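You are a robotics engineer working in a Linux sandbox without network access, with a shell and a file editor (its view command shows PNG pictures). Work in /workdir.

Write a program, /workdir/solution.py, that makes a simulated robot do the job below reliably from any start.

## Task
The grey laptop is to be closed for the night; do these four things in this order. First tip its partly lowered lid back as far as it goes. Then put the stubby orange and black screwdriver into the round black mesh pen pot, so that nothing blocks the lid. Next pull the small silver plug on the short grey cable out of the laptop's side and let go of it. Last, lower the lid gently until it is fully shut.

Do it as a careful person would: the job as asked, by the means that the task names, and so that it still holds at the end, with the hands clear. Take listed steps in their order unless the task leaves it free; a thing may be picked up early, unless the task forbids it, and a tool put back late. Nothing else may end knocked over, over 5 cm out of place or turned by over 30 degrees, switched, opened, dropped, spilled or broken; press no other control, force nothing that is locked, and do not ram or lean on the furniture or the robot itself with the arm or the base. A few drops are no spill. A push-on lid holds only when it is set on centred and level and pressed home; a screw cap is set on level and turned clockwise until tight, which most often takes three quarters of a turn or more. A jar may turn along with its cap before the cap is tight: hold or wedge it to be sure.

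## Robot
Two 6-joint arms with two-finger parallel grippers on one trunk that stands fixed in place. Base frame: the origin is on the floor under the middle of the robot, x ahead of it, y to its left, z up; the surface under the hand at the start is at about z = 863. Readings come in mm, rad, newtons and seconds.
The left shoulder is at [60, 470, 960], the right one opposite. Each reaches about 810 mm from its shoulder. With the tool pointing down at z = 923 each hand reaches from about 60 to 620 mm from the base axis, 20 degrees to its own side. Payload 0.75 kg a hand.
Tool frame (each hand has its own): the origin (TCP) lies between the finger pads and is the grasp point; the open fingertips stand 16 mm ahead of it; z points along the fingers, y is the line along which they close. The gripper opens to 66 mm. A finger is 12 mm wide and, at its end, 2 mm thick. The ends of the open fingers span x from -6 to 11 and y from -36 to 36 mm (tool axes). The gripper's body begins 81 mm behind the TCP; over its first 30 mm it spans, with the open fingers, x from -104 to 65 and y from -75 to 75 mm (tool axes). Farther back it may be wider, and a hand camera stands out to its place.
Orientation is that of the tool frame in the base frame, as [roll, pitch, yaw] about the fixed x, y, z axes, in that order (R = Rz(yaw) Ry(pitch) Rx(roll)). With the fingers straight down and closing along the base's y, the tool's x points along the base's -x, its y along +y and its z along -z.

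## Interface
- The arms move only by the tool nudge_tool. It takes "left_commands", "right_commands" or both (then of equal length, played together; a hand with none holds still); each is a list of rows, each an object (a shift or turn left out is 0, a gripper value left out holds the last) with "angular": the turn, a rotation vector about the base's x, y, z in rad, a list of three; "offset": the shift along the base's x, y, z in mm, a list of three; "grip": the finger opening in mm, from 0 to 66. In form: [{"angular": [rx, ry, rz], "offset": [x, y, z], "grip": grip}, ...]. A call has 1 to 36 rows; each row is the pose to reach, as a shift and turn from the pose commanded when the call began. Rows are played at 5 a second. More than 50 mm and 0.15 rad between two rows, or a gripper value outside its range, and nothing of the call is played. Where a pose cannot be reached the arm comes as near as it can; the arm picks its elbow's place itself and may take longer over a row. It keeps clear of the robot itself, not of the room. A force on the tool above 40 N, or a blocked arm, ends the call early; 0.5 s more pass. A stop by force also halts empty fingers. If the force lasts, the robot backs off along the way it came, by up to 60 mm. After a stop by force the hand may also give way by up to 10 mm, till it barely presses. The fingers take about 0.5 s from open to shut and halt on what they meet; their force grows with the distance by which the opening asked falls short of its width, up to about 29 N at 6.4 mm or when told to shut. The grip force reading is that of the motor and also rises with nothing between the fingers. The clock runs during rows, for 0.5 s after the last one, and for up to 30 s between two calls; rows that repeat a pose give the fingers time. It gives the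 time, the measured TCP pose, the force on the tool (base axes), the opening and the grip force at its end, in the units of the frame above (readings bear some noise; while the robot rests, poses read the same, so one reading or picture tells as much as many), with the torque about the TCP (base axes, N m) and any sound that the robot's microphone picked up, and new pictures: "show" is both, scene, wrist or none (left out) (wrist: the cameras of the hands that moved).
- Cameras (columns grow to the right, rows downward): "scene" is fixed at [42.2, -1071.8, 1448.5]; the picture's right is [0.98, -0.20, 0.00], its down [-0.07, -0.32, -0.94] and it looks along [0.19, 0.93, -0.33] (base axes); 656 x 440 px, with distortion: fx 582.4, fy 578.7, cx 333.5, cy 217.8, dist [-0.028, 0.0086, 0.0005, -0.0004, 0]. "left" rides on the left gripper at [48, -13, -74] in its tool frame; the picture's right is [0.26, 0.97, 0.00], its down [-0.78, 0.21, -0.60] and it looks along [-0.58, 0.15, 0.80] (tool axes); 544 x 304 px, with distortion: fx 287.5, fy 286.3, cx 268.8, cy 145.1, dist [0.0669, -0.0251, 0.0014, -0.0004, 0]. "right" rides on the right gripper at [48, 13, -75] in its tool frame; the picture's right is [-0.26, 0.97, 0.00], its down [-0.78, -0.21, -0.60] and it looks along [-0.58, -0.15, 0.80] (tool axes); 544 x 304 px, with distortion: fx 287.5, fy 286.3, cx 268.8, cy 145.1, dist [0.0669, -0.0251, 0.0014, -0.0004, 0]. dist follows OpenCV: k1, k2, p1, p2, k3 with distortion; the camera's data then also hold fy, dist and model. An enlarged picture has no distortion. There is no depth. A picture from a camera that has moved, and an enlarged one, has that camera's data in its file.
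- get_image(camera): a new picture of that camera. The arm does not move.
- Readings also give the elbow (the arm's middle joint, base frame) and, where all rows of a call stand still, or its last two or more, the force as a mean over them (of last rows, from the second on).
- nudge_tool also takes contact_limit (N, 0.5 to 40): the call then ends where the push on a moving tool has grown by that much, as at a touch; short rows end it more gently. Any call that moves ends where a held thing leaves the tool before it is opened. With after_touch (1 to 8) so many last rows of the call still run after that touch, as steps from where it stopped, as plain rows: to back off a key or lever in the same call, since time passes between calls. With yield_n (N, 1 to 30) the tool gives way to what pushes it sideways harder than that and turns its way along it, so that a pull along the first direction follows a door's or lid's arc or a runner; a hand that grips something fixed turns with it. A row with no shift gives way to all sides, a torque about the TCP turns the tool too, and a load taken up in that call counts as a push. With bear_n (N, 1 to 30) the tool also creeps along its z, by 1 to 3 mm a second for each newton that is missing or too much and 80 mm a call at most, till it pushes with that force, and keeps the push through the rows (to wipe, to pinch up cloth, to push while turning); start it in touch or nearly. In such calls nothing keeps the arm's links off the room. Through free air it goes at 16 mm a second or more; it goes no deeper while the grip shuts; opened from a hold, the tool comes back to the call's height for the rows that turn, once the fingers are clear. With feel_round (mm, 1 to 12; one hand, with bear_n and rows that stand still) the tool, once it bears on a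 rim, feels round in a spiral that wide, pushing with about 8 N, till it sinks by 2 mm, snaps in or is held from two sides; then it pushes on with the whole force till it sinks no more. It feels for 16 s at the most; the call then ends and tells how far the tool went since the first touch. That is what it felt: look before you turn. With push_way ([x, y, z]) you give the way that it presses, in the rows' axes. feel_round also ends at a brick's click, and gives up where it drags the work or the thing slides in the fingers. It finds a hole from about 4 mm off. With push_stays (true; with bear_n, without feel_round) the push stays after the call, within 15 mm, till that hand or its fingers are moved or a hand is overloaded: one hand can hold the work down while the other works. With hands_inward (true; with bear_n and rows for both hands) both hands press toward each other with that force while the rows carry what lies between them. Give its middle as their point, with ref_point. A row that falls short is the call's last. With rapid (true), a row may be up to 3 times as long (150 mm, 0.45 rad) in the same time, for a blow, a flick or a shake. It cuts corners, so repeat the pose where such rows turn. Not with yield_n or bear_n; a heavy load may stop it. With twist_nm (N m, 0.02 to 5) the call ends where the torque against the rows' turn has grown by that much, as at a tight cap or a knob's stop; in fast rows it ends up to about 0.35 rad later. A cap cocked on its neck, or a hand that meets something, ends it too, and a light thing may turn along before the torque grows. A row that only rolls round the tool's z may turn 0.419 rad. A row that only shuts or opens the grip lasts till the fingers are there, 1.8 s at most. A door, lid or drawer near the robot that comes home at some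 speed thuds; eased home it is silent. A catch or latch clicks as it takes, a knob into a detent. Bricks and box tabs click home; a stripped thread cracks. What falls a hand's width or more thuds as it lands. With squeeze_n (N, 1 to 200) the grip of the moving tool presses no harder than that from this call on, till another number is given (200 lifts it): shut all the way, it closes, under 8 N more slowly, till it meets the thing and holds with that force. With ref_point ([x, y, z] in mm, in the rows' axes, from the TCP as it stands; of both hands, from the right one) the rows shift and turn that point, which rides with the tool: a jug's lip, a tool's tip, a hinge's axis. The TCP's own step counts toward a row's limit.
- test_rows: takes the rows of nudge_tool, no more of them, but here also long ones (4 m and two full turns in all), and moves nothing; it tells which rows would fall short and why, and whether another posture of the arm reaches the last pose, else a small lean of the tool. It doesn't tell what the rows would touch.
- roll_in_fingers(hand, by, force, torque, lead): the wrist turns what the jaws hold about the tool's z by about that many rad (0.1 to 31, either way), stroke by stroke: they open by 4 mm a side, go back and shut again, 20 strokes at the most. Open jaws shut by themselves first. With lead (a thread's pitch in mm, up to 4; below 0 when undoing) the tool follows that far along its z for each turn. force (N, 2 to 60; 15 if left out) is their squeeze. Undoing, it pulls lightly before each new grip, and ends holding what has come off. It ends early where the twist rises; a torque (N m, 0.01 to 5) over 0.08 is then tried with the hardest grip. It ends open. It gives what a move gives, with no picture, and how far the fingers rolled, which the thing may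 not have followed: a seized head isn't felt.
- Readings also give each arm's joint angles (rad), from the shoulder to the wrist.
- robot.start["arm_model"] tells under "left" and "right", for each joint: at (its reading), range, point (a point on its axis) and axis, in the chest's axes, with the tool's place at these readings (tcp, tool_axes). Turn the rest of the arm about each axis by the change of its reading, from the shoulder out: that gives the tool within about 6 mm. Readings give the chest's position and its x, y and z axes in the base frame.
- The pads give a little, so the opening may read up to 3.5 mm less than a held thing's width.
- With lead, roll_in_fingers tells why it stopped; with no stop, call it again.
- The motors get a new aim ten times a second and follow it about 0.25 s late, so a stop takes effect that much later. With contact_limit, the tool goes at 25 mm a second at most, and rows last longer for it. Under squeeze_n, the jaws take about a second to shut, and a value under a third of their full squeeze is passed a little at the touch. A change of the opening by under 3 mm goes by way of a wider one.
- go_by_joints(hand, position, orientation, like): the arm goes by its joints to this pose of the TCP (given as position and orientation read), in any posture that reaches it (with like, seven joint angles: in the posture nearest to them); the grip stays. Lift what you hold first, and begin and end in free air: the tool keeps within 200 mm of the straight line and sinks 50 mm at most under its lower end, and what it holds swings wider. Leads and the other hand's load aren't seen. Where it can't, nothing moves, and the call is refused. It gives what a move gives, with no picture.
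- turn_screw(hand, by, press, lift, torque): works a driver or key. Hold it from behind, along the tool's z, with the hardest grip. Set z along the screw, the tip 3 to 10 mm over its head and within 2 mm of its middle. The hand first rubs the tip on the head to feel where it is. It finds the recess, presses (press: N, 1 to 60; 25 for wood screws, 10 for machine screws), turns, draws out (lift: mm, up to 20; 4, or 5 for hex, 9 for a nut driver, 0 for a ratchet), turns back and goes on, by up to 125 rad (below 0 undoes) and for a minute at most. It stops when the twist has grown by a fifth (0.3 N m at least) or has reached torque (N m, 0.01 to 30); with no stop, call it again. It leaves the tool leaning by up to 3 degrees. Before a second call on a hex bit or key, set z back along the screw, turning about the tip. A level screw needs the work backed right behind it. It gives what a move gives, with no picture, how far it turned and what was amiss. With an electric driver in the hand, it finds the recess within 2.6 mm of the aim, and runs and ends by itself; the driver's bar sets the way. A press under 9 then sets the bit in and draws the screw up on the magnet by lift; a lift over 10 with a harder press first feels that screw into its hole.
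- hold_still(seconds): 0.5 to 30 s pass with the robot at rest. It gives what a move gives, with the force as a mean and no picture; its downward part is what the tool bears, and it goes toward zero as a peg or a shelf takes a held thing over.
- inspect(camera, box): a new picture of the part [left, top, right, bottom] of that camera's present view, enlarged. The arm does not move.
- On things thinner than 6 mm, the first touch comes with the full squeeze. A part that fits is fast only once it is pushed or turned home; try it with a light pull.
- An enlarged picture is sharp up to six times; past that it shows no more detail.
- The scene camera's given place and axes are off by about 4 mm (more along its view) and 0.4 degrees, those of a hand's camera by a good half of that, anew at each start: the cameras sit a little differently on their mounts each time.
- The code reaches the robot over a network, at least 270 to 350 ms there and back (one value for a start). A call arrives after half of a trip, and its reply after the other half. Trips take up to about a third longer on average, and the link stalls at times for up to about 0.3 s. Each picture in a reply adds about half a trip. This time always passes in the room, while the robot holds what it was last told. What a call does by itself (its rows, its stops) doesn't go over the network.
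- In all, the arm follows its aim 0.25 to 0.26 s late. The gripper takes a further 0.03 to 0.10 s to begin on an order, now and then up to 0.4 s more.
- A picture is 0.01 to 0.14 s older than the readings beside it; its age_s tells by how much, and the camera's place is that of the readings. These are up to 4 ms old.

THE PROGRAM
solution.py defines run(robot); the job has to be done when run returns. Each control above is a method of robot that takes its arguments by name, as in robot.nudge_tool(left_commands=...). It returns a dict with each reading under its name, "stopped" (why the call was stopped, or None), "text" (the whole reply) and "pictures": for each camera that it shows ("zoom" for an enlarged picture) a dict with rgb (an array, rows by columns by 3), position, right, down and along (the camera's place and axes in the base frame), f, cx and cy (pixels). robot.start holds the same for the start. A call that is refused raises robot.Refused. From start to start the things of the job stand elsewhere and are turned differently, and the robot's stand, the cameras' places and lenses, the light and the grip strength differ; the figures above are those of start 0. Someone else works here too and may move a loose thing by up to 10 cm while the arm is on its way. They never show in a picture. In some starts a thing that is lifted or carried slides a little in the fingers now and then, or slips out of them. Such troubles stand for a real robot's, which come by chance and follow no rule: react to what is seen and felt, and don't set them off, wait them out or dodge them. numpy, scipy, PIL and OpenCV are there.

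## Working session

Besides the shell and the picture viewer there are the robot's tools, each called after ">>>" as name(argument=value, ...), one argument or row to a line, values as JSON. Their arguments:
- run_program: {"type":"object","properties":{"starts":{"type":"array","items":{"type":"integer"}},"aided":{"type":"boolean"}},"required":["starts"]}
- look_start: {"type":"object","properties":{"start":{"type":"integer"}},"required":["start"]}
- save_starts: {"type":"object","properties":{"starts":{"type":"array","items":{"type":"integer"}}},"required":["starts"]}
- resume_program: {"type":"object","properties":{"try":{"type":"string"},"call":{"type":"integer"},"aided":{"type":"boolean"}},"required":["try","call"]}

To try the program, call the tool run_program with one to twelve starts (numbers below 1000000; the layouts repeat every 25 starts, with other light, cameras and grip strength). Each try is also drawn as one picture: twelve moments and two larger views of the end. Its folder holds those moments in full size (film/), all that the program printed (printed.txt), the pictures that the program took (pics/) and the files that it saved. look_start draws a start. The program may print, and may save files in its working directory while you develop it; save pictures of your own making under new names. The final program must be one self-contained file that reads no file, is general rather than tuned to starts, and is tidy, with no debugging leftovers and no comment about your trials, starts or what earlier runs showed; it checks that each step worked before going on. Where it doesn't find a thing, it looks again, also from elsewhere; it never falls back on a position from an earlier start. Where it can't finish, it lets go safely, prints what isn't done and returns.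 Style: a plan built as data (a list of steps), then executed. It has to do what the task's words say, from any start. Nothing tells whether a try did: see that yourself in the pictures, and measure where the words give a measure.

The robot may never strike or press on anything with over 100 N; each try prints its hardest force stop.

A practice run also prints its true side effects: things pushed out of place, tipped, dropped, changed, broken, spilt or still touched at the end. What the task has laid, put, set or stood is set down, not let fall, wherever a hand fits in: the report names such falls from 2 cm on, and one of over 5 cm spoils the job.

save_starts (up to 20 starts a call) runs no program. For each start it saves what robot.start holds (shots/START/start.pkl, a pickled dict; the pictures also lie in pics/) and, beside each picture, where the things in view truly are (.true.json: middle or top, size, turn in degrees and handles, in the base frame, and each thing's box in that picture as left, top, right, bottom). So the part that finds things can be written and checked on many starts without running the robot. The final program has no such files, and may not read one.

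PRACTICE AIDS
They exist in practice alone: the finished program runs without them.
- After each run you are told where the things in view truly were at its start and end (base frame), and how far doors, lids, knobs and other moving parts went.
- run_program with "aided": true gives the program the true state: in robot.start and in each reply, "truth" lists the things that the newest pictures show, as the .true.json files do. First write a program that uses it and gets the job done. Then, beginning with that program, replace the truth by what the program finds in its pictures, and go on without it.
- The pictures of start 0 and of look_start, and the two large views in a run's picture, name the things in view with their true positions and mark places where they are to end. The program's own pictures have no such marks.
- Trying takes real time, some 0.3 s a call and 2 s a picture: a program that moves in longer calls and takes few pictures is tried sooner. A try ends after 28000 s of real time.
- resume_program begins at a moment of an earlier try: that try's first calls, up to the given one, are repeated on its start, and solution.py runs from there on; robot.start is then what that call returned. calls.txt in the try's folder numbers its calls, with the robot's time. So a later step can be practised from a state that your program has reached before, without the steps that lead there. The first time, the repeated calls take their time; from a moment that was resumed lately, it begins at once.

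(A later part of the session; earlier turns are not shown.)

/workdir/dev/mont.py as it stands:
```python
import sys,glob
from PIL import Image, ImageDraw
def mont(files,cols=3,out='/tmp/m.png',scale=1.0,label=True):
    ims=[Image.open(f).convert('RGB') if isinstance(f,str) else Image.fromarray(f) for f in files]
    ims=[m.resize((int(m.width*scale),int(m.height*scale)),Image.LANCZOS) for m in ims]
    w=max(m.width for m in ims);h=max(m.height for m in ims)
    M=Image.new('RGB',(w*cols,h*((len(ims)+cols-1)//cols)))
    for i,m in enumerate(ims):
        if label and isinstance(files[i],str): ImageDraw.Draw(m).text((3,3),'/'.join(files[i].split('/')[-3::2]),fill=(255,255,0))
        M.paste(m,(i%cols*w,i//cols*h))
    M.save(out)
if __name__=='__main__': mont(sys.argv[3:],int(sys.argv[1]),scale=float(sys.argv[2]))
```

```bash
cd /workdir && cat src/c_things.py src/d_arm.py
```

```text
def orange(view):
    """The broad orange patches of a picture; thin wires are left out."""
    red, green, blue = cv2.GaussianBlur(view.rgb, (0, 0), 0.7).astype(np.float32).transpose(2, 0, 1)
    gloss = 0.4 * np.maximum(red - 180, 0)
    mask = (red > 36) & (1.42 * green + 2 < red + gloss) & (red < 3.2 * green) & (red + 2 * gloss > 2.1 * blue)
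    mask &= green - blue > 0.16 * (red - blue)
    return cv2.morphologyEx(mask.astype(np.uint8), cv2.MORPH_OPEN, np.ones((3, 3))) * view.free


def support_height(places):
    on_deck = (abs(places[..., 0] + DEPTH / 2) < DEPTH / 2) & (abs(places[..., 1]) < HALF_WIDTH)
    on_keys = (abs(places[..., 0] + 70) < 53) & (abs(places[..., 1]) < 138)
    return np.where(on_keys, KEY_Z, np.where(on_deck, DECK_Z, 0.0))


def handle_cover(view, mask, holds, axes):
    """For each pose of the handle: the pixels that should be orange, and how well they are."""
    middle, change = (HANDLE[1:] + HANDLE[:-1]) / 2, np.diff(HANDLE, axis=0)
    spokes = np.arange(20) * np.pi / 10
    across = unit(np.cross(axes, Z + 0.01 * X))
    outward = (np.cos(spokes)[:, None] * across[:, None] + np.sin(spokes)[:, None] * np.cross(axes, across)[:, None])[:, None]
    holds, axes = holds[:, None, None], axes[:, None, None]
    (along, radius), (d_along, d_radius) = middle.T[..., None, None], change.T[..., None, None]
    points = holds + (along - HOLD_AT) * axes + radius * outward
    sight = unit(view.pose.p - points)
    depth = np.maximum((points - view.pose.p) @ view.pose.R[:, 2], 10)
    facing = (sight * (d_along * outward - d_radius * axes) * radius).sum(-1) * np.pi / 10
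    area = np.maximum(facing, 0) * (view.focal[0] / depth) ** 2 / np.maximum(-sight @ view.pose.R[:, 2], 0.3)
    area *= view.sample(view.free, points)
    behind = (np.linalg.norm(np.cross(holds - points, sight), axis=-1) < HOLD_RADIUS) & ((sight * axes).sum(-1) < 0)
    area[behind & (middle[:, :1] > BLACK_TO)] = 0
    black = (BLACK_FROM < middle[:, 0]) & (middle[:, 0] < BLACK_TO)
    hits = (area * view.sample(mask, points)).sum(2)
    return area[:, ~black].sum((1, 2)), hits[:, ~black].sum(1) - 0.5 * hits[:, black].sum(1)


def shaft_contrast(view, holds, axes):
    """For each pose of the handle: how plainly a thin straight rod shows before it, from 0 to 1."""
    across = unit(np.cross(axes, view.pose.p - holds))
    along, aside = np.meshgrid(np.arange(HANDLE[-1, 0] + 3, STEEL_TO) - HOLD_AT, np.arange(-4.5, 4.6, 0.75))
    points = holds + along[..., None, None] * axes + aside[..., None, None] * across
    slopes = np.diff(np.log(view.sample(view.rgb[..., 1], points) + 12), axis=0)
    slopes = np.median(slopes * (view.sample(view.free, points).min(0) > 0.99), axis=1)
    return np.tanh(1.5 * np.minimum(np.maximum(slopes, 0).sum(0), np.maximum(-slopes, 0).sum(0)))


def lying(rows):
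    """The holds and axes of screwdrivers at rest, from rows of x, y and azimuth."""
    holds = np.c_[rows[:, :2], support_height(rows) + HOLD_RADIUS]
    return holds, level(rows[:, 2]) * np.cos(RESTING_DIP) - Z * np.sin(RESTING_DIP)


def orange_spots(views, masks):
    """The places of the few largest orange patches that could be an end of the handle."""
    patches, spots = [], []
    for view, mask in zip(views, masks):
        _, _, stats, centres = cv2.connectedComponentsWithStats(mask.astype(np.uint8))
        for area, centre in zip(stats[1:, cv2.CC_STAT_AREA], centres[1:]):
            place = meet_level(view.pose.p, view.rays(centre), DECK_Z + HOLD_RADIUS)[0]
            size = area * ((place - view.pose.p) @ view.pose.R[:, 2] / view.focal[0]) ** 2
            if 70 < size < 2500 and np.linalg.norm(place[:2] + [DEPTH / 2, 0]) < 350:
                patches.append((size, place))
    for _, place in sorted(patches, key=lambda patch: -patch[0]):
        if all(np.linalg.norm(place - spot) > 25 for spot in spots):
            spots.append(place)
    return spots[:6]


def handle_overlap(views, masks, spot, blur):
    """A score for rows of resting poses: how well each explains the orange round a spot, up to 1."""
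    places = [meet_level(view.pose.p, view.rays(np.argwhere(mask)[:, ::-1]), DECK_Z + HOLD_RADIUS)
              for view, mask in zip(views, masks) if mask.any()]
    seen = sum((np.linalg.norm(some - spot, axis=1) < 75).sum() for some in places)
    masks = [cv2.GaussianBlur(mask, (0, 0), blur) for mask in masks]

    def overlap(rows):
        due, hits = np.sum([handle_cover(view, mask, *lying(rows)) for view, mask in zip(views, masks)], 0)
        return 2 * hits / (due + seen + 40)

    return overlap


def find_screwdriver(views, needed):
    """The screwdriver where it lies on the laptop or the bench, or None.

    The orange ends of the handle give its place, and the shaft tells them apart.
    """
    masks = [orange(view) for view in views]

    def shaft(rows):
        return 0.2 * np.max([shaft_contrast(view, *lying(rows)) for view in views], 0)

    best, best_score, azimuths = None, needed, np.arange(0, 360, 10) * DEG
    for spot in orange_spots(views, masks):
        coarse, fine = (handle_overlap(views, masks, spot, blur) for blur in (3, 0.8))
        for behind in (-12, 10, 31):
            guesses = np.c_[(spot - behind * level(azimuths))[:, :2], azimuths]
            row, _ = climb(coarse, guesses[coarse(guesses).argmax()], (4, 4, 0.2), 2)
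            row, score = climb(lambda rows: fine(rows) + shaft(rows), row, (1, 1, 0.05), 2)
            if score > best_score:
                best, best_score = Screwdriver(lying(row[None])[0][0], row[2]), score
            CANDS.append((score, row))  #DEV
    NOTE("screwdriver", best, best_score)  #DEV
    return best


def refind_screwdriver(view, known):
    """The screwdriver from close by, where only a part of it shows; None if it is not as known."""
    def unturned(rows):
        return -2 * (rows[:, 2] - known.azimuth) ** 2

    row = [*known.hold[:2], known.azimuth]
    for blur, step in ((3, 4), (0.8, 1)):
        overlap = handle_overlap([view], [orange(view)], known.hold, blur)
        row, score = climb(lambda rows: overlap(rows) + unturned(rows), row, (step, step, step / 30), 2)
    found = Screwdriver(lying(row[None])[0][0], row[2])
    CANDS.append((score, row)); NOTE("screwdriver", found if score > 0.55 else None, score)  #DEV
    return found if score > 0.55 else None


def orange_in_pot(view, pot):
    """The area of orange, in square mm, that a view from above shows well inside the pot's wall."""
    span = np.arange(-POT_RADIUS, POT_RADIUS)
    mask = view.from_above(orange(view), pot[0] + span, pot[1] + span, 0.6 * POT_HEIGHT)[0]
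    mask = cv2.morphologyEx(mask, cv2.MORPH_OPEN, np.ones((5, 5)))
    return mask[np.hypot(span, span[:, None]) < POT_RADIUS - 10].sum()


def find_pot(views, around, reach, needed=0.29):
    """The middle of the pot's foot, where edges ring both its mouth and its floor, or None."""
    if not views:
        return None
    span = np.arange(-reach - 45, reach + 46)
    dx, dy = np.mgrid[-44:45, -44:45]
    rings = []
    for height, radius in ((POT_HEIGHT - 2, POT_RADIUS - 2), (POT_FLOOR + 1, POT_RADIUS - 3)):
        ring = np.exp(-((np.hypot(dx, dy) - radius) / 2.8) ** 4)
        ring, twice = ring / ring.sum(), 2 * np.arctan2(dy, dx)
        votes, shown = 0, 0.25
        for view in views:
            grey = np.log(view.rgb.mean(2, dtype=np.float32) + 10)
            grey, seen, places = view.from_above(grey, around[0] + span, around[1] + span, height)
            seen = cv2.erode(seen.astype(np.float32), np.ones((5, 5)))
            gx, gy = np.gradient(cv2.GaussianBlur(grey, (0, 0), 0.9))
            strength = seen / (gx ** 2 + gy ** 2 + 0.02 ** 2)
            votes += (cv2.filter2D((gx ** 2 - gy ** 2) * strength, -1, ring * np.cos(twice))
                      + cv2.filter2D(2 * gx * gy * strength, -1, ring * np.sin(twice)))
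            shown += cv2.filter2D(seen, -1, ring)
        rings.append(votes / shown)
    score = (0.6 * rings[0] + 0.4 * rings[1])[45:-45, 45:-45]
    best = np.unravel_index(score.argmax(), score.shape)
    NOTE("pot", places[45:-45, 45:-45][best], score.max(), [r[45:-45, 45:-45][best] for r in rings], score[np.linalg.norm(places[45:-45, 45:-45] - places[45:-45, 45:-45][best], axis=-1) > 20].max(initial=0))  #DEV
    return places[45:-45, 45:-45][best] * [1, 1, 0] if score[best] > needed else None


def pot_has_left(view, pot):
    """Whether a view takes in enough of the place of the pot's rim, and the rim is not there."""
    rim = pot + POT_HEIGHT * Z + POT_RADIUS * level(np.arange(0, 360, 10) * DEG)
    NOTE("  rim shown", view.sample(view.free, rim).mean())  #DEV
    return view.sample(view.free, rim).mean() > 0.25 and find_pot([view], pot, 6, 0.15) is None


def find_plug(view):
    """The middle of the plug's silver body near the socket and its turn from straight, or None."""
    xs, ys = SOCKET[0] + np.arange(-55, 55, 0.5), SOCKET[1] + np.arange(-80, 12, 0.5)
    grey, seen, places = view.from_above(np.log(view.rgb.mean(2, dtype=np.float32) + 10), xs, ys, SOCKET[2] + 1.5)
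    grey = np.where(seen, grey, np.median(grey[seen]) if seen.any() else 0)
    grey = cv2.morphologyEx(grey.astype(np.float32), cv2.MORPH_OPEN, np.ones((5, 5)))
    dx, dy = np.mgrid[-16:16.1:0.5, -16:16.1:0.5]
    best, best_score = None, 0.35
    for turn in np.arange(-60, 61, 5) * DEG:
        side, along = abs(dx * np.cos(turn) + dy * np.sin(turn)), abs(dy * np.cos(turn) - dx * np.sin(turn))
        outside = np.maximum(side - PLUG_WIDTH / 2, along - PLUG_LENGTH / 2)
        body, border = outside < 0, (0 < outside) & (outside < 3)
        score = cv2.filter2D(grey, -1, body / body.sum() - border / border.sum()) * seen * (ys < SOCKET[1] - 5)
        if score.max() > best_score:
            place = places[np.unravel_index(score.argmax(), score.shape)]
            best, best_score = Plug(np.r_[place[:2], SOCKET[2]], turn), score.max()
    NOTE("plug", best, best_score)  #DEV
    return best


# ---------------------------------------------------------------- the arms

ROUGH, FAIR, SURE = 70.0, 15.0, 0.0


class Arm:
    """One arm, moved by true poses in the laptop's frame.

    error holds what is added to the six joint readings to give the true angles, then the
    shoulder's place; spread is its covariance. aim is the pose last commanded. leads is how
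    far a joint's command must run ahead of it, as its angle falls and as it rises. doubt is
    the extra room in mm that the hand needs for as long as its place is not known well.
    """

    ROUGH_DOUBT = np.r_[np.array([8, 1.5, 2, 4, 3, 3]) * DEG, 80, 80, 5]
    FIRST_DOUBT = np.r_[np.array([1.5, 1.5, 2, 4, 3, 3]) * DEG, 8, 8, 5]
    DRIFT = np.r_[np.array([0.15, 0.15, 0.25, 0.5, 0.5, 0.5]) * DEG, 1, 1, 1]

    def __init__(self, robot, side):
        self.robot, self.side, self.reply = robot, side, robot.start
        self.sign = 1 if side == "right" else -1
        self.shoulder = np.add(robot.start["chest position"], robot.start["arm_model"][side]["point"][1])
        tool = Rotation.from_euler("xyz", self.read("orientation")).as_matrix()
        camera = camera_pose(robot.start["pictures"][side])
        self.mount = Pose((camera.p - self.read("position")) @ tool, tool.T @ camera.R)
        self.aim = self.command(self.joints)
        self.leads, self.rising = np.array([-JOINT_PLAY, JOINT_PLAY]), np.zeros(6, int)
        self.aim_is_guessed, self.load, self.other = False, None, None
        self.refer_to(BENCH)

    def refer_to(self, frame):
        """Forget what was learnt, and work in this frame from now on."""
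        yaw = np.arctan2(frame.R[1, 0], frame.R[0, 0])
        self.error = np.r_[-self.sign * yaw, np.zeros(5), (self.shoulder - frame.p) @ frame.R]
        self.spread = np.diag(self.FIRST_DOUBT ** 2)
        self.fixed_at, self.doubt = self.joints, ROUGH

    def read(self, name):
        return np.array(self.reply[f"{self.side}_{name}"], float)

    @property
    def joints(self):
        return np.delete(self.read("joint angles"), 2)

    @property
    def opening(self):
        return float(self.read("grip_width"))

    @property
    def pose(self):
        return self.pose_at(self.joints)

    def pose_at(self, joints, error=None):
        error = self.error if error is None else error
        return shifted(forward(self.sign, joints + error[:6]), error[6:])

    def joints_for(self, pose):
        return inverse(self.sign, shifted(pose, -self.error[6:])) - self.error[:6]

    def reaches(self, pose, spare=JOINT_SPARE):
        joints = self.joints_for(pose)
        return bool(np.all((JOINT_LOW + spare < joints) & (joints < JOINT_HIGH - spare)))

    def bearing(self, place):
        """The azimuth in which a place lies from the shoulder."""
        return np.arctan2(place[1] - self.error[7], place[0] - self.error[6])

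    # Moving

    def command(self, joints):
        return forward(self.sign, joints - sag(joints))

    def send(self, aims, grip=None, **options):
        rows = [{"offset": (aim.p - self.aim.p).tolist(),
                 "angular": turn_between(self.aim.R, aim.R).tolist()} for aim in aims]
        if grip is not None:
            rows[0]["grip"] = float(grip)
        self.reply = self.robot.nudge_tool(**{f"{self.side}_commands": rows}, **options)
        self.aim = aims[-1]
        if self.reply["stopped"]:
            self.other.aim = forward(self.other.sign, self.other.joints)
        if self.reply["stopped"] or "short by" in self.reply["text"]:
            self.aim, self.aim_is_guessed = self.command(self.joints), True
        self.other.reply = self.reply
        return not self.reply["stopped"]

    def rest(self, rows=1, **options):
        """Take the strain off the joints, so that they do not creep."""
        return self.send(self.between(self.aim, self.command(self.joints + self.leads.mean(0)), 48, 0.145)[:1] * rows, **options)

    def play(self, path, **options):
        """Go through joint angles, one set a row, leading each joint by its friction."""
        trailing, aims = self.joints, [self.aim]
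        lead = inverse(self.sign, self.aim) + sag(trailing) - trailing
        for joints in np.clip([*path, path[-1]], JOINT_LOW, JOINT_HIGH):
            step = joints - trailing
            self.rising = (step > 0).astype(int)
            lead += np.minimum(abs(step) / 0.002, 1) * (self.rising.choose(self.leads) - lead)
            aims += self.between(aims[-1], self.command(joints + lead), 48, 0.145)
            trailing = trailing + 0.6 * step
        if not all(self.send(aims[first:first + 36], **options) for first in range(1, len(aims), 36)):
            return False
        if self.aim_is_guessed:
            self.aim, self.aim_is_guessed = self.command(self.joints + lead), False
        return True

    def arrive(self, path):
        """Play a path in free air; where the hand ends far off, take the aim anew and close the gap."""
        if not self.play(path):
            return False
        end = self.pose_at(path[-1])
        NOTE("  arrival", distance_apart(self.pose, end, 200))  #DEV
        if distance_apart(self.pose, end, 200) < 22:
            return True
        self.aim = self.command(self.joints + self.rising.choose(self.leads))
        return self.move(end)

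    @staticmethod
    def between(start, end, stride, twist):
        turn = turn_between(start.R, end.R)
        count = int(max(np.linalg.norm(end.p - start.p) / stride, np.linalg.norm(turn) / twist)) + 1
        return [Pose(start.p + (end.p - start.p) * share, Rotation.from_rotvec(turn * share).as_matrix() @ start.R)
                for share in np.arange(1, count + 1) / count]

    def move(self, *poses, speed=100, **options):
        """Go straight from pose to pose at a speed in mm/s; False if something stops the arm."""
        way = [self.pose]
        for pose in poses:
            way += self.between(way[-1], pose, speed / 5, 0.1)
        return self.play([self.joints_for(pose) for pose in way[1:]], **options)

    def settle(self, pose, within, speed=60):
        """Move to a pose and correct until the tool rests within some mm of it."""
        for _ in range(4):
            if not self.move(pose, speed=speed):
                return False
            self.leads[self.rising, range(6)] += 0.6 * np.clip(self.joints_for(pose) - self.joints, -0.008, 0.008)
            if np.linalg.norm(self.pose.p - pose.p) < within:
                break
        return True

    def grip(self, opening, **options):
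        self.rest(3, grip=opening, **options)
        return self.opening

    # Seeing

    def camera_at(self, pose):
        return Pose(pose.p + pose.R @ self.mount.p, pose.R @ self.mount.R)

    def snapshot(self):
        self.rest(show="wrist")
        return self.reply["pictures"][self.side], self.joints, self.opening

    def view_of(self, picture, joints, opening):
        on_hand = View(picture, self.mount)
        for side in (1, -1):
            finger = finger_outline(side, opening, 62)
            on_hand.cover(np.vstack([finger, finger[0] - 45 * X + side * 25 * Y])[:, None] + grid(*[(-0.7, 0.7)] * 3))
        if self.load is not None:
            spokes = np.arange(16)[:, None] * np.pi / 8
            ring = (HOLD_RADIUS + 2.5) * (np.cos(spokes) * Y + np.sin(spokes) * np.cross(self.load.axis, Y))
            on_hand.cover([self.load.hold + length * self.load.axis + ring for length in (-12, 35)])
        return View(picture, self.camera_at(self.pose_at(joints)), on_hand.free)

    def find_mount(self, shots):
        self.mount = fit_mount([self.robot.start["pictures"][self.side]] + [shot[0] for shot in shots], self.mount)

    def take_far_fix(self, shots, lid):
        """Correct the arm's error by the page's outline in several pictures; gives the lid's angle."""
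        self.find_mount(shots)
        views = [self.view_of(*shot) for shot in shots]
        sights = [(shot[1], rays @ view.pose.R)
                  for shot, view, rays in zip(shots, views, map(page_outline, views)) if rays is not None]
        if len(sights) < 2:
            return lid

        def beyond(v):
            cameras = [(self.camera_at(self.pose_at(joints, v[:9])), rays) for joints, rays in sights]
            return np.vstack([beyond_page(p, rays @ R.T, v[9]) for (p, R), rays in cameras]) * views[0].focal[0] + 0.5

        def misfit(v, tolerance):
            off = beyond(v).max(1) / tolerance
            return np.r_[0.5 * np.sign(off) * np.sqrt(np.log1p(off ** 2)), (v[:9] - self.error) / self.ROUGH_DOUBT]

        v = np.r_[self.error, lid]
        for tolerance in (30, 8, 1.5):
            v = least_squares(misfit, v, x_scale=np.r_[self.FIRST_DOUBT, 0.05], args=(tolerance,), max_nfev=40).x
        NOTE("far fix", self.side, edges_traced(beyond(v)) == 4, self.pose_at(self.joints, v[:9]).p - self.pose.p, v[9] / DEG, np.mean(abs(beyond(v).max(1)) < 2.5), (abs(beyond(v)) < 2.5).mean(0))  #DEV
        edges = edges_traced(beyond(v))
        if edges < 3:
            return lid
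        self.error, self.doubt = v[:9], FAIR if edges == 4 else ROUGH
        return min(v[9], LID_STOP)

    def take_fix(self, picture, joints, opening):
        """Correct the arm's error by the keyboard in a picture; gives the fit's score, or 0."""
        moved = min(1.0, 0.05 + np.linalg.norm(joints - self.fixed_at))
        weight = np.linalg.cholesky(np.linalg.inv(self.spread + moved * np.diag(self.DRIFT ** 2))).T
        margin = 55 if self.spread[3, 3] > (2 * DEG) ** 2 else 20
        view = self.view_of(picture, joints, opening)
        marks = key_legends(view, margin)
        if len(marks) < 12:
            return False
        rays = (marks - view.pose.p) @ view.pose.R
        blur = np.hypot(0.8, 0.4 * (rays ** 2).sum(1) / view.focal[0] / (view.pose.p[2] - KEY_Z))

        outline = page_outline(view)

        def page_agreement(error):
            camera = self.camera_at(self.pose_at(joints, error))
            angles = np.arange(30, 140, 2) * DEG
            return page_fit(camera.p, outline @ view.pose.R @ camera.R.T, angles, DEG).max()

        def landing(error):
            camera = self.camera_at(self.pose_at(joints, error))
            return meet_level(camera.p, rays @ camera.R.T, KEY_Z)

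        def misfit(error, near, keys):
            off = ((landing(error) - keys)[:, :2] / blur[:, None])[near].ravel()
            return np.r_[off / (1 + off ** 2) ** 0.25, weight @ (error - self.error)]

        needed, fits = max(10, 0.3 * (KEY_TREE.query(marks)[0] < 13).sum()), []
        for places in keyboard_matches(marks, margin):
            error = self.error
            for gate in (6, 4, 2.5, 2):
                gaps, nearest = KEY_TREE.query(places)
                fit = least_squares(misfit, error, x_scale=self.DRIFT, args=(gaps < gate * blur, KEYS[nearest]),
                                    max_nfev=8)
                error, places = fit.x, landing(fit.x)
            score = np.exp(-(KEY_TREE.query(places)[0] / blur) ** 2 / 3).sum()
            score -= 0.2 * ((weight @ (error - self.error)) ** 2).sum()
            if score > needed:
                fits.append((score + (0 if outline is None else 15 * page_agreement(error)), fit))
        self.dbg = (needed, [(round(s), (landing(f.x) - marks).mean(0)[:2].round().tolist()) for s, f in fits])  #DEV
        score, fit = max(fits, key=lambda scored: scored[0], default=(0, None))
        if score:
            self.error, self.spread, self.fixed_at = fit.x, np.linalg.inv(fit.jac.T @ fit.jac), joints
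        return score

    def take_first_fixes(self, shots):
        """Keys look alike, so start from each picture in turn and keep what suits them all best."""
        self.find_mount(shots)
        before, outcomes = (self.error, self.spread, self.fixed_at), []
        for first in range(len(shots)):
            self.error, self.spread, self.fixed_at = before
            scores = [self.take_fix(*shot) for shot in shots[first:] + shots[:first]]
            if np.count_nonzero(scores) >= 2:
                outcomes.append((sum(scores), self.error, self.spread, self.fixed_at))
        _, self.error, self.spread, self.fixed_at = max(outcomes, key=lambda outcome: outcome[0], default=(0, *before))
        if outcomes:
            self.doubt = SURE
        NOTE("first fixes", self.side, [round(o[0]) for o in outcomes], self.error[:6] / DEG, self.mount.p)  #DEV

    def look(self):
        shot = self.snapshot()
        self.take_fix(*shot)
        return self.view_of(*shot)
```

```bash
cd /workdir && cat src/e_bench.py src/z_dev.py build.sh; cat dev/ed.py; ls runs/024_start314 runs/024_start314/pics | head -120
```

```text
# ---------------------------------------------------------------- the workplace

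HAND_BODY = np.vstack([grid([-104, -70], [-30, 0, 30], [-81, -115, -150]),
                       grid([-35, 0, 35], [-75, -38, 0, 38, 75], [-81, -115]),
                       grid([65], [-35, 0, 35], [-81, -115]),
                       grid([-35, 35], [-40, 40], [-150, -190, -230])])
FINGERS = {opening: np.vstack([finger_outline(side, opening, length) for side, length in grid((1, -1), (30, 65))])
           for opening in (OPEN, HANDLE_GAP)}
BODY_MARGIN, FINGER_MARGIN, LADEN_MARGIN = 22.0, 10.0, 14.0
APRON_FRONT, APRON_SIDE, APRON_HEIGHT, CLUTTER_HEIGHT = 170.0, 90.0, 18.0, 90.0


class Bench:
    """The robot, what is known of the things before it, and safe ways to move among them."""

    def __init__(self, robot):
        self.robot = robot
        self.left, self.right = Arm(robot, "left"), Arm(robot, "right")
        self.left.other, self.right.other = self.right, self.left
        self.frame = self.lid = self.pot = None
        self.out = {self.left, self.right}

    def clearance(self, arm, pose, working=False):
        """The room in mm that the hand has to spare; working fingers may go down to the deck."""
        load = [] if arm.load is None else [arm.load.hold + length * arm.load.axis for length in (35, HOLD_TO_TIP)]
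        points = pose.p + np.vstack([HAND_BODY, FINGERS[HANDLE_GAP if working or load else OPEN], *load]) @ pose.R.T
        is_body = np.arange(len(points)) < len(HAND_BODY)
        x, y, z = points.T
        inside = np.minimum(x + DEPTH, HALF_WIDTH + APRON_SIDE - abs(y))
        off_pot = np.inf
        if self.pot is not None:
            inside = np.minimum(x + DEPTH + APRON_FRONT, HALF_WIDTH + APRON_SIDE - abs(y))
            off_pot = np.maximum(np.hypot(x - self.pot[0], y - self.pot[1]) - POT_RADIUS, z - POT_HEIGHT)
        off_bench = np.maximum(np.minimum(inside, z - APRON_HEIGHT), z - CLUTTER_HEIGHT)
        off_bench[working & ~is_body] = np.inf
        radius = np.clip((z - HINGE_Z) * np.sin(self.lid) - x * np.cos(self.lid), 0, LID_LENGTH)
        off_lid = np.linalg.norm(points - on_lid(self.lid, radius, np.clip(y, -HALF_WIDTH, HALF_WIDTH)), axis=1)
        room = np.minimum(off_bench, np.minimum(off_pot, off_lid - LID_THICKNESS) - (LADEN_MARGIN if load else 0))
        margins = np.where(is_body, BODY_MARGIN, FINGER_MARGIN)
        if working:
            return (room - margins / 2).min()
        return (room - margins).min() - arm.doubt

    def route(self, arm, end):
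        """Joint angles on a clear way to a pose, with no more of a detour than needed, or None."""
        start, routes = arm.pose, []
        bottom = min(start.p[2], end.p[2])
        for rise, back in sorted(grid((0, 30, 60, 100, 150, 210), (0, 55, 110)), key=sum):
            detour = [shifted(pose, (bottom + rise - pose.p[2]) * Z - back * X)
                      for pose in (start, end) if rise + back > 0 and pose.p[2] <= bottom + rise]
            stops, path = [start, *filter(arm.reaches, detour), end], []
            for first, second in zip(stops, stops[1:]):
                low, high = arm.joints_for(first), arm.joints_for(second)
                count = int(max(abs(high - low).max() / 0.11, np.linalg.norm(second.p - first.p) / 30)) + 1
                path += list(np.linspace(low, high, 4 * count + 1)[1:])
            room = np.array([self.clearance(arm, arm.pose_at(joints)) for joints in path])
            room[:8] -= min(self.clearance(arm, start), 0)
            room[-8:] -= min(self.clearance(arm, end), 0)
            routes.append((room.min(), path[3::4]))
            if room.min() > -1:
                break
        room, path = max(routes, key=lambda route: route[0])
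        return path if room > -FINGER_MARGIN / 2 else None

    def travel(self, arm, pose):
        """Take a hand to a pose, with the other out of the way; False if something stops it."""
        for other in self.out - {arm}:
            self.park(other)
        self.out = {arm}
        return self.follow(arm, pose)

    def follow(self, arm, pose):
        path = self.route(arm, pose)
        if path is None:
            raise Trouble(f"the {arm.side} arm has no clear way")
        return arm.arrive(path)

    def park(self, arm):
        if not self.follow(arm, arm.pose_at(PARKED)):
            raise Trouble(f"the {arm.side} arm is blocked")
        self.out.discard(arm)

    def go_see(self, arm, target, distance, lean, azimuth):
        """Bring a hand's camera to bear on a place, from as near that direction as it can."""
        past_fingers, past_load = [-0.37, -0.1 * arm.sign, 0.93], [-0.22, -0.52 * arm.sign, 0.83]
        sight = arm.mount.p + distance * unit(past_fingers if arm.load is None else past_load)
        changes = grid(np.arange(-120, 121, 15) * DEG, np.arange(-16, 41, 8) * DEG)
        for swing, tip in sorted(changes, key=lambda change: np.hypot(change[0], 2 * change[1])):
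            pose = placing(sight, target, tilted(azimuth + swing, lean + tip - 22 * DEG))
            if arm.reaches(pose, AMPLE_SPARE) and self.clearance(arm, pose) > 0 and self.route(arm, pose):
                return self.travel(arm, pose)
        return False

    def survey(self, arm, vantages):
        return [arm.look() for vantage in vantages if self.go_see(arm, *vantage)]

    def snapshots(self, arm, vantages):
        return [arm.snapshot() for vantage in vantages if self.go_see(arm, *vantage)]

    def get_bearings(self, arm):
        """Look at the screen from afar, then at the keyboard, until the arm knows where its hand is."""
        shots = []
        for looks in (((-120, 30), (20, 12)), ((-170, 20), (100, 25)), ((-80, 45), (-30, 0))):
            if arm.doubt == ROUGH:
                shots += self.snapshots(arm, [([-130, arm.sign * y, DECK_Z], 400, 38 * DEG, arm.sign * azimuth * DEG)
                                              for y, azimuth in looks])
                self.lid = arm.take_far_fix(shots, self.lid)
        for distance in (280, 250, 360):
            if arm.doubt != SURE:
                arm.take_first_fixes(self.snapshots(arm, [
                    ([x, 0, KEY_Z], distance - nearer, lean * DEG, arm.sign * azimuth * DEG)
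                    for x, nearer, lean, azimuth in ((-95, 0, 42, 20), (-80, 20, 52, 55), (-40, 0, 50, 5))]))
        if arm.doubt != SURE:
            raise Trouble(f"the {arm.side} camera does not find the screen and keyboard")

    def overviews(self):
        """Views of the bench, each with the slack of its camera's place, taken as the arms move about.

        The arms are dark, so the brightest of the scene pictures so far shows what they hid.
        """
        pictures = []

        def scene():
            pictures.append(self.robot.get_image(camera="scene")["pictures"]["scene"])
            brightest = dict(pictures[0], rgb=np.max([picture["rgb"] for picture in pictures], 0))
            return View(brightest, camera_pose(brightest))

        scene()
        for arm in (self.right, self.left):
            arm.refer_to(BENCH)
            arm.play(np.linspace(arm.joints, PARKED, 15))
        yield scene(), 10
        for arm in (self.right, self.left):
            self.out.add(arm)
            for y, azimuth in arm.sign * np.array([(-250, 45), (-150, 30), (-80, 15), (-150, 0)]):
                arm.move(Pose(np.array([200, y, 300]), tilted(azimuth * DEG, 35 * DEG)), speed=150)
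                yield scene(), 10
                shot = arm.snapshot()
                yield View(shot[0], camera_pose(shot[0]), arm.view_of(*shot).free), 20
            arm.play(np.linspace(arm.joints, PARKED, 15))

    def locate_laptop(self):
        for view, slack in self.overviews():
            found = find_laptop(view, slack)
            NOTE("laptop", found and (found[0].p, np.arctan2(found[0].R[1, 0], found[0].R[0, 0]) / DEG, found[1] / DEG))  #DEV
            if found:
                self.frame, self.lid = found[0], min(found[1], LID_STOP)
                for arm in (self.right, self.left):
                    arm.refer_to(self.frame)
                return
        raise Trouble("the laptop's screen is not to be seen")

    def measure_lid(self):
        """Measure the lid's angle from the side; False where no open lid shows."""
        arm = self.left
        for vantages in (((52, 65), (45, 50)), ((58, 80), (40, 35))):
            views = self.survey(arm, [([-30, 30 * arm.sign, 20], 280, lean * DEG, arm.sign * azimuth * DEG)
                                      for lean, azimuth in vantages])
            angles = [angle for angle in map(lid_angle, views) if angle is not None]
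            if angles:
                self.lid = min(np.mean(angles), LID_STOP)
                return True
        return False

    def stand_back(self):
        """Open and park the hands; where no clear way is known, lift the hand instead."""
        for arm in list(self.out):
            try:
                arm.grip(OPEN, squeeze_n=FULL_SQUEEZE)
                if self.frame is not None:
                    self.park(arm)
            except (Trouble, self.robot.Refused):
                arm.move(shifted(arm.pose, 40 * Z - 40 * arm.pose.R[:, 2]), speed=60)

# dev harness
import pickle, time, traceback
np.set_printoptions(precision=2, suppress=True, linewidth=220, legacy="1.25")
_LOG, _B, _CALLS = [], [], []
def NOTE(*a):
    with open("dbg.txt", "a") as f: print(*[round(float(x), 3) if isinstance(x, (float, np.floating)) else x for x in a], file=f)
def DEVBENCH(b): _B.append(b)
SHOTS = True
def DEVSHOT(bench, arm=None):
    if not SHOTS: return
    a = arm or list(bench.out)[0]
    p = bench.robot.start["pictures"]["scene"]; c = View(p, camera_pose(p)).project(bench.frame.p + bench.frame.R @ a.pose.p)
    w = 170 * p["f"] / np.linalg.norm(bench.frame.p - p["position"]) * (1.6 if a.side == "left" else .8)
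    c = np.clip(c, [w, w * .67], [655 - w, 439 - w * .67])
    bench.robot.inspect(camera="scene", box=[int(c[0] - w), int(c[1] - w * .67), int(c[0] + w), int(c[1] + w * .67)])
    if arm: bench.robot.get_image(camera=arm.side)
_fix, _view = Arm.take_fix, Arm.view_of
def _take_fix(self, *shot):
    a = self.pose_at(shot[1]); ok = _fix(self, *shot); b = self.pose_at(shot[1])
    NOTE("  fix", self.side, "pic", shot[0].get("n"), bool(ok), b.p - a.p, turn_between(a.R, b.R) / DEG, getattr(self, "dbg", ""))
    _LOG.append(dict(side=self.side, n=shot[0].get("n"), picture={k: v for k, v in shot[0].items() if k != "rgb"}, joints=shot[1], opening=shot[2], error=self.error.copy(), mount=tuple(self.mount), ok=ok, load=self.load and tuple(self.load), spread=self.spread.copy()))
    return ok
Arm.take_fix = _take_fix
class _Spy:
    def __init__(s, r): s.r, s.n, s.start, s.Refused = r, 0, r.start, r.Refused
    def __getattr__(s, name):
        def call(**k):
            import glob
            o = getattr(s.r, name)(**k); s.n += 1
            for c, p in o.get("pictures", {}).items():
                fs = sorted(glob.glob(f"pics/*_{c}.png")); p["n"] = fs[-1][5:-4] if fs else None
                if name != "nudge_tool": NOTE("  pic", p["n"])
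            if name == "nudge_tool":
                side = "left" if "left_commands" in k else "right"; rows = k[side + "_commands"]
                _CALLS.append(dict(side=side, k=k, n=s.n, t=o["time_s"], stopped=o["stopped"], **{n: np.array(o[side + "_" + n]) for n in ("joint angles", "position", "orientation", "wrist_force", "torque")}))
                odd = [l for l in o["text"].split("\n") if not l.startswith(("left_", "right_", "time_s", "chest", "pictures", "head pan")) and "allow a turn" not in l and "stops so far" not in l]
                a = getattr(_B[0], side); p = a.pose_at(np.delete(o[side + "_joint angles"], 2))
                if "show" not in k or odd: NOTE("   #%d" % s.n, o["time_s"], side[0], len(rows), p.p.round(1), "w", o[side + "_grip_width"], "F", o[side + "_wrist_force"], "ODD %s" % odd if odd else "")
            return o
        return call
_run = run
def run(robot):
    t = time.time()
    if robot.start["time_s"] > 1:
        robot.start["pictures"] = {c: robot.get_image(camera=c)["pictures"][c] for c in ("left", "right", "scene")}
        robot.start.setdefault("arm_model", {'left': {'point': [0, [60.0, 470.0, 0.0]]}, 'right': {'point': [0, [60.0, -470.0, 0.0]]}})
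    try: _run(_Spy(robot))
    finally:
        NOTE("real", time.time() - t, "cpu", time.process_time()); pickle.dump(_LOG, open("log.pkl", "wb")); pickle.dump(_CALLS, open("calls.pkl", "wb"))
#!/bin/bash
cd /workdir
if [ "$1" = final ]; then cat src/[a-y]_*.py | grep -v '#DEV' > solution.py; else cat src/*.py > solution.py; [ "$1" = quiet ] && sed -i 's/^SHOTS = True/SHOTS = False/' solution.py; fi
python3 -m py_compile solution.py
import os; os.chdir('/workdir')
def sub(f,a,b,new):
    s=open(f).read(); i=s.index(a); j=s.index(b,i) if b else len(s); open(f,'w').write(s[:i]+new+s[j:])
def rep(f,a,b):
    s=open(f).read(); assert a in s,a; open(f,'w').write(s.replace(a,b))
G,V,T,A,B,J,D='src/a_geom.py','src/b_vision.py','src/c_things.py','src/d_arm.py','src/e_bench.py','src/f_job.py','src/z_dev.py'
runs/024_start314:
calls.pkl
calls.txt
dbg.txt
film
film.png
log.pkl
pics
printed.txt
solution.py

runs/024_start314/pics:
101_left.json
101_left.png
102_right.json
102_right.png
103_scene.json
103_scene.png
104_scene.json
104_scene.png
107_scene.json
107_scene.png
110_left.json
110_left.png
112_left.json
112_left.png
115_left.json
115_left.png
117_left.json
117_left.png
120_left.json
120_left.png
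126_zoom.json
126_zoom.png
127_left.json
127_left.png
133_left.json
133_left.png
135_left.json
135_left.png
138_right.json
138_right.png
141_right.json
141_right.png
143_right.json
143_right.png
145_right.json
145_right.png
148_right.json
148_right.png
150_right.json
150_right.png
152_right.json
152_right.png
155_right.json
155_right.png
157_right.json
157_right.png
159_right.json
159_right.png
161_right.json
161_right.png
165_left.json
165_left.png
167_left.json
167_left.png
169_left.json
169_left.png
172_left.json
172_left.png
176_right.json
176_right.png
182_right.json
182_right.png
185_zoom.json
185_zoom.png
186_right.json
186_right.png
192_zoom.json
192_zoom.png
193_right.json
193_right.png
198_right.json
198_right.png
200_right.json
200_right.png
203_right.json
203_right.png
205_right.json
205_right.png
208_left.json
208_left.png
210_left.json
210_left.png
213_left.json
213_left.png
215_left.json
215_left.png
218_scene.json
218_scene.png
221_scene.json
221_scene.png
223_right.json
223_right.png
225_right.json
225_right.png
227_right.json
227_right.png
229_right.json
229_right.png
231_right.json
231_right.png
234_right.json
234_right.png
236_right.json
236_right.png
238_right.json
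238_right.png
240_right.json
240_right.png
```

```bash
cd /workdir && grep -n -v "^  fix\|arrival\|  pic" runs/024_start314/dbg.txt | sed -n 60,110p | cut -c1-260; python3 dev/mont.py 2 1 runs/024_start314/pics/{185_zoom,186_right,192_zoom,193_right}.png
```

```text
123:   #68 318.1 r 2 [-242.1  -70.6   80.1] w 49.0 F [-8.7, -17.4, -1.0] 
125:screwdriver Screwdriver(hold=array([-244.69,  -82.91,   17.3 ]), azimuth=5.363323129985823) 0.938
126:   #70 321.6 r 6 [-246.   -81.6   29.1] w 49.0 F [0.3, 1.9, 5.0] 
127:   #71 323.0 r 2 [-242.4  -80.7   28.8] w 49.0 F [-6.0, -10.9, 1.6] 
128:at pick [0.56 0.13 1.61]
131:   #74 325.7 r 3 [-244.7  -81.7   27. ] w 32.2 F [8.9, 17.0, 0.3] 
132:   #75 328.8 r 3 [-244.6  -80.1   46. ] w 11.9 F [3.9, 10.0, 4.1] ODD ['stopped in row 3 (right hand): the held thing left the tool; the commanded pose is now the measured one']
133:   #76 330.0 r 3 [-243.   -80.9   48.5] w 0.0 F [3.2, 5.8, 1.4] ODD ['stopped in row 2 (right hand): the held thing left the tool; the commanded pose is now the measured one']
134:   #77 331.5 r 3 [-242.   -81.6   53.1] w 0.0 F [-11.5, -21.9, -2.7] 
137:   #80 334.1 r 3 [-242.4  -80.2   53.6] w 48.7 F [-1.1, -4.3, -2.1] 
138:   #81 336.4 r 7 [-238.2  -59.6  119.1] w 48.7 F [1.1, -0.6, 4.5] 
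139:   #82 337.8 r 3 [-239.1  -58.9  119. ] w 65.8 F [-2.0, -4.6, -3.9] 
140:   #83 341.7 r 15 [-226.5  -47.1  184.4] w 65.8 F [10.5, 21.3, 7.2] 
143:   #85 345.5 r 7 [-239.     0.4  178.4] w 65.8 F [-8.5, -23.0, -9.6] 
146:screwdriver None 0.55
147:screwdriver None 0.55
148:   #87 349.5 r 7 [-191.3 -113.4  184.7] w 65.8 F [13.5, 19.2, 6.5] 
151:   #89 353.3 r 7 [-197.4  -64.9  179.6] w 65.8 F [-10.2, -20.7, -8.6] 
154:screwdriver None 0.55
155:screwdriver None 0.55
156:   #91 358.5 r 15 [-420.2 -380.3  314.4] w 65.8 F [8.9, 3.9, 8.9] 
158:   #92 361.4 l 10 [-166.4  145.4  193.4] w 65.5 F [0.9, -0.9, 6.9] 
161:   #94 365.4 l 9 [-204.7   98.6  194.3] w 65.5 F [-7.6, 14.6, -9.5] 
164:screwdriver Screwdriver(hold=array([-228.88, -114.14,   17.3 ]), azimuth=4.71238898038469) 0.767
165:   #96 369.8 l 10 [-246.9  -56.5  145.6] w 65.5 F [-10.6, 20.1, -5.7] 
168:   #98 373.6 l 7 [-280.2  -71.5  146.8] w 65.5 F [-6.2, 17.9, -5.8] 
171:screwdriver Screwdriver(hold=array([-246.62,  -85.79,   17.3 ]), azimuth=5.485520681182422) 1.031
172:TROUBLE Traceback (most recent call last):
173:  File "solution.py", line 1390, in carry_out
174:    step.act(bench, attempt)
175:    ~~~~~~~~^^^^^^^^^^^^^^^^
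176:  File "solution.py", line 1290, in stow_screwdriver
177:    raise Trouble("the screwdriver lies where no hand can take it")
178:<run_path>.Trouble: the screwdriver lies where no hand can take it
179:
180:   #100 378.9 l 3 [-281.3  -72.1  145.4] w 65.5 F [1.5, -3.1, 0.0] 
181:   #101 383.4 l 18 [-96.  357.2 308.1] w 65.5 F [10.3, -4.6, 8.8] 
183:STEP put the screwdriver into the pen pot 1
185:   #103 388.1 r 16 [ 281.7 -403.2  307.9] w 65.8 F [-0.4, -1.8, 6.6] 
186:   #104 392.3 l 16 [277.  403.3 306.6] w 65.5 F [0.5, 0.4, 7.7] 
188:laptop (array([505.36, 110.32, 863.  ]), 21.71738371689916, 129.39963895449887)
189:   #106 395.6 r 9 [-290.8 -179.4  267.5] w 65.8 F [-6.5, -9.9, -6.3] 
191:   #108 399.4 r 8 [-307.5   14.5  263.9] w 65.8 F [-4.6, -22.6, -15.4] 
193:far fix right True [-17.63  12.02   7.07] 126.277 0.888 [0.39 0.14 0.16 0.25]
194:   #110 403.1 r 7 [-206.1  -22.8  161.4] w 65.8 F [1.2, 3.4, 6.7] 
196:   #112 407.6 r 12 [-158.6  -91.8  128.3] w 65.8 F [1.0, 2.5, 6.6] 
198:   #114 412.7 r 14 [-172.8    6.9  147.7] w 65.8 F [-10.5, -23.6, -7.5] 
209:first fixes right [210, 212, 212] [-23.99   0.29  -1.11   2.73  -2.16  -1.4 ] [ 49.08  12.96 -79.  ]
210:   #116 417.9 r 8 [-281.7 -134.7  246.4] w 65.8 F [8.7, 13.4, 4.1] 
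213:   #118 422.1 r 10 [-272.5 -180.7  246.9] w 65.8 F [13.8, 16.8, 10.1] 
216:pot [-259. -149.    5.] 0.448 [0.48481813, 0.39166856] 0.237
```

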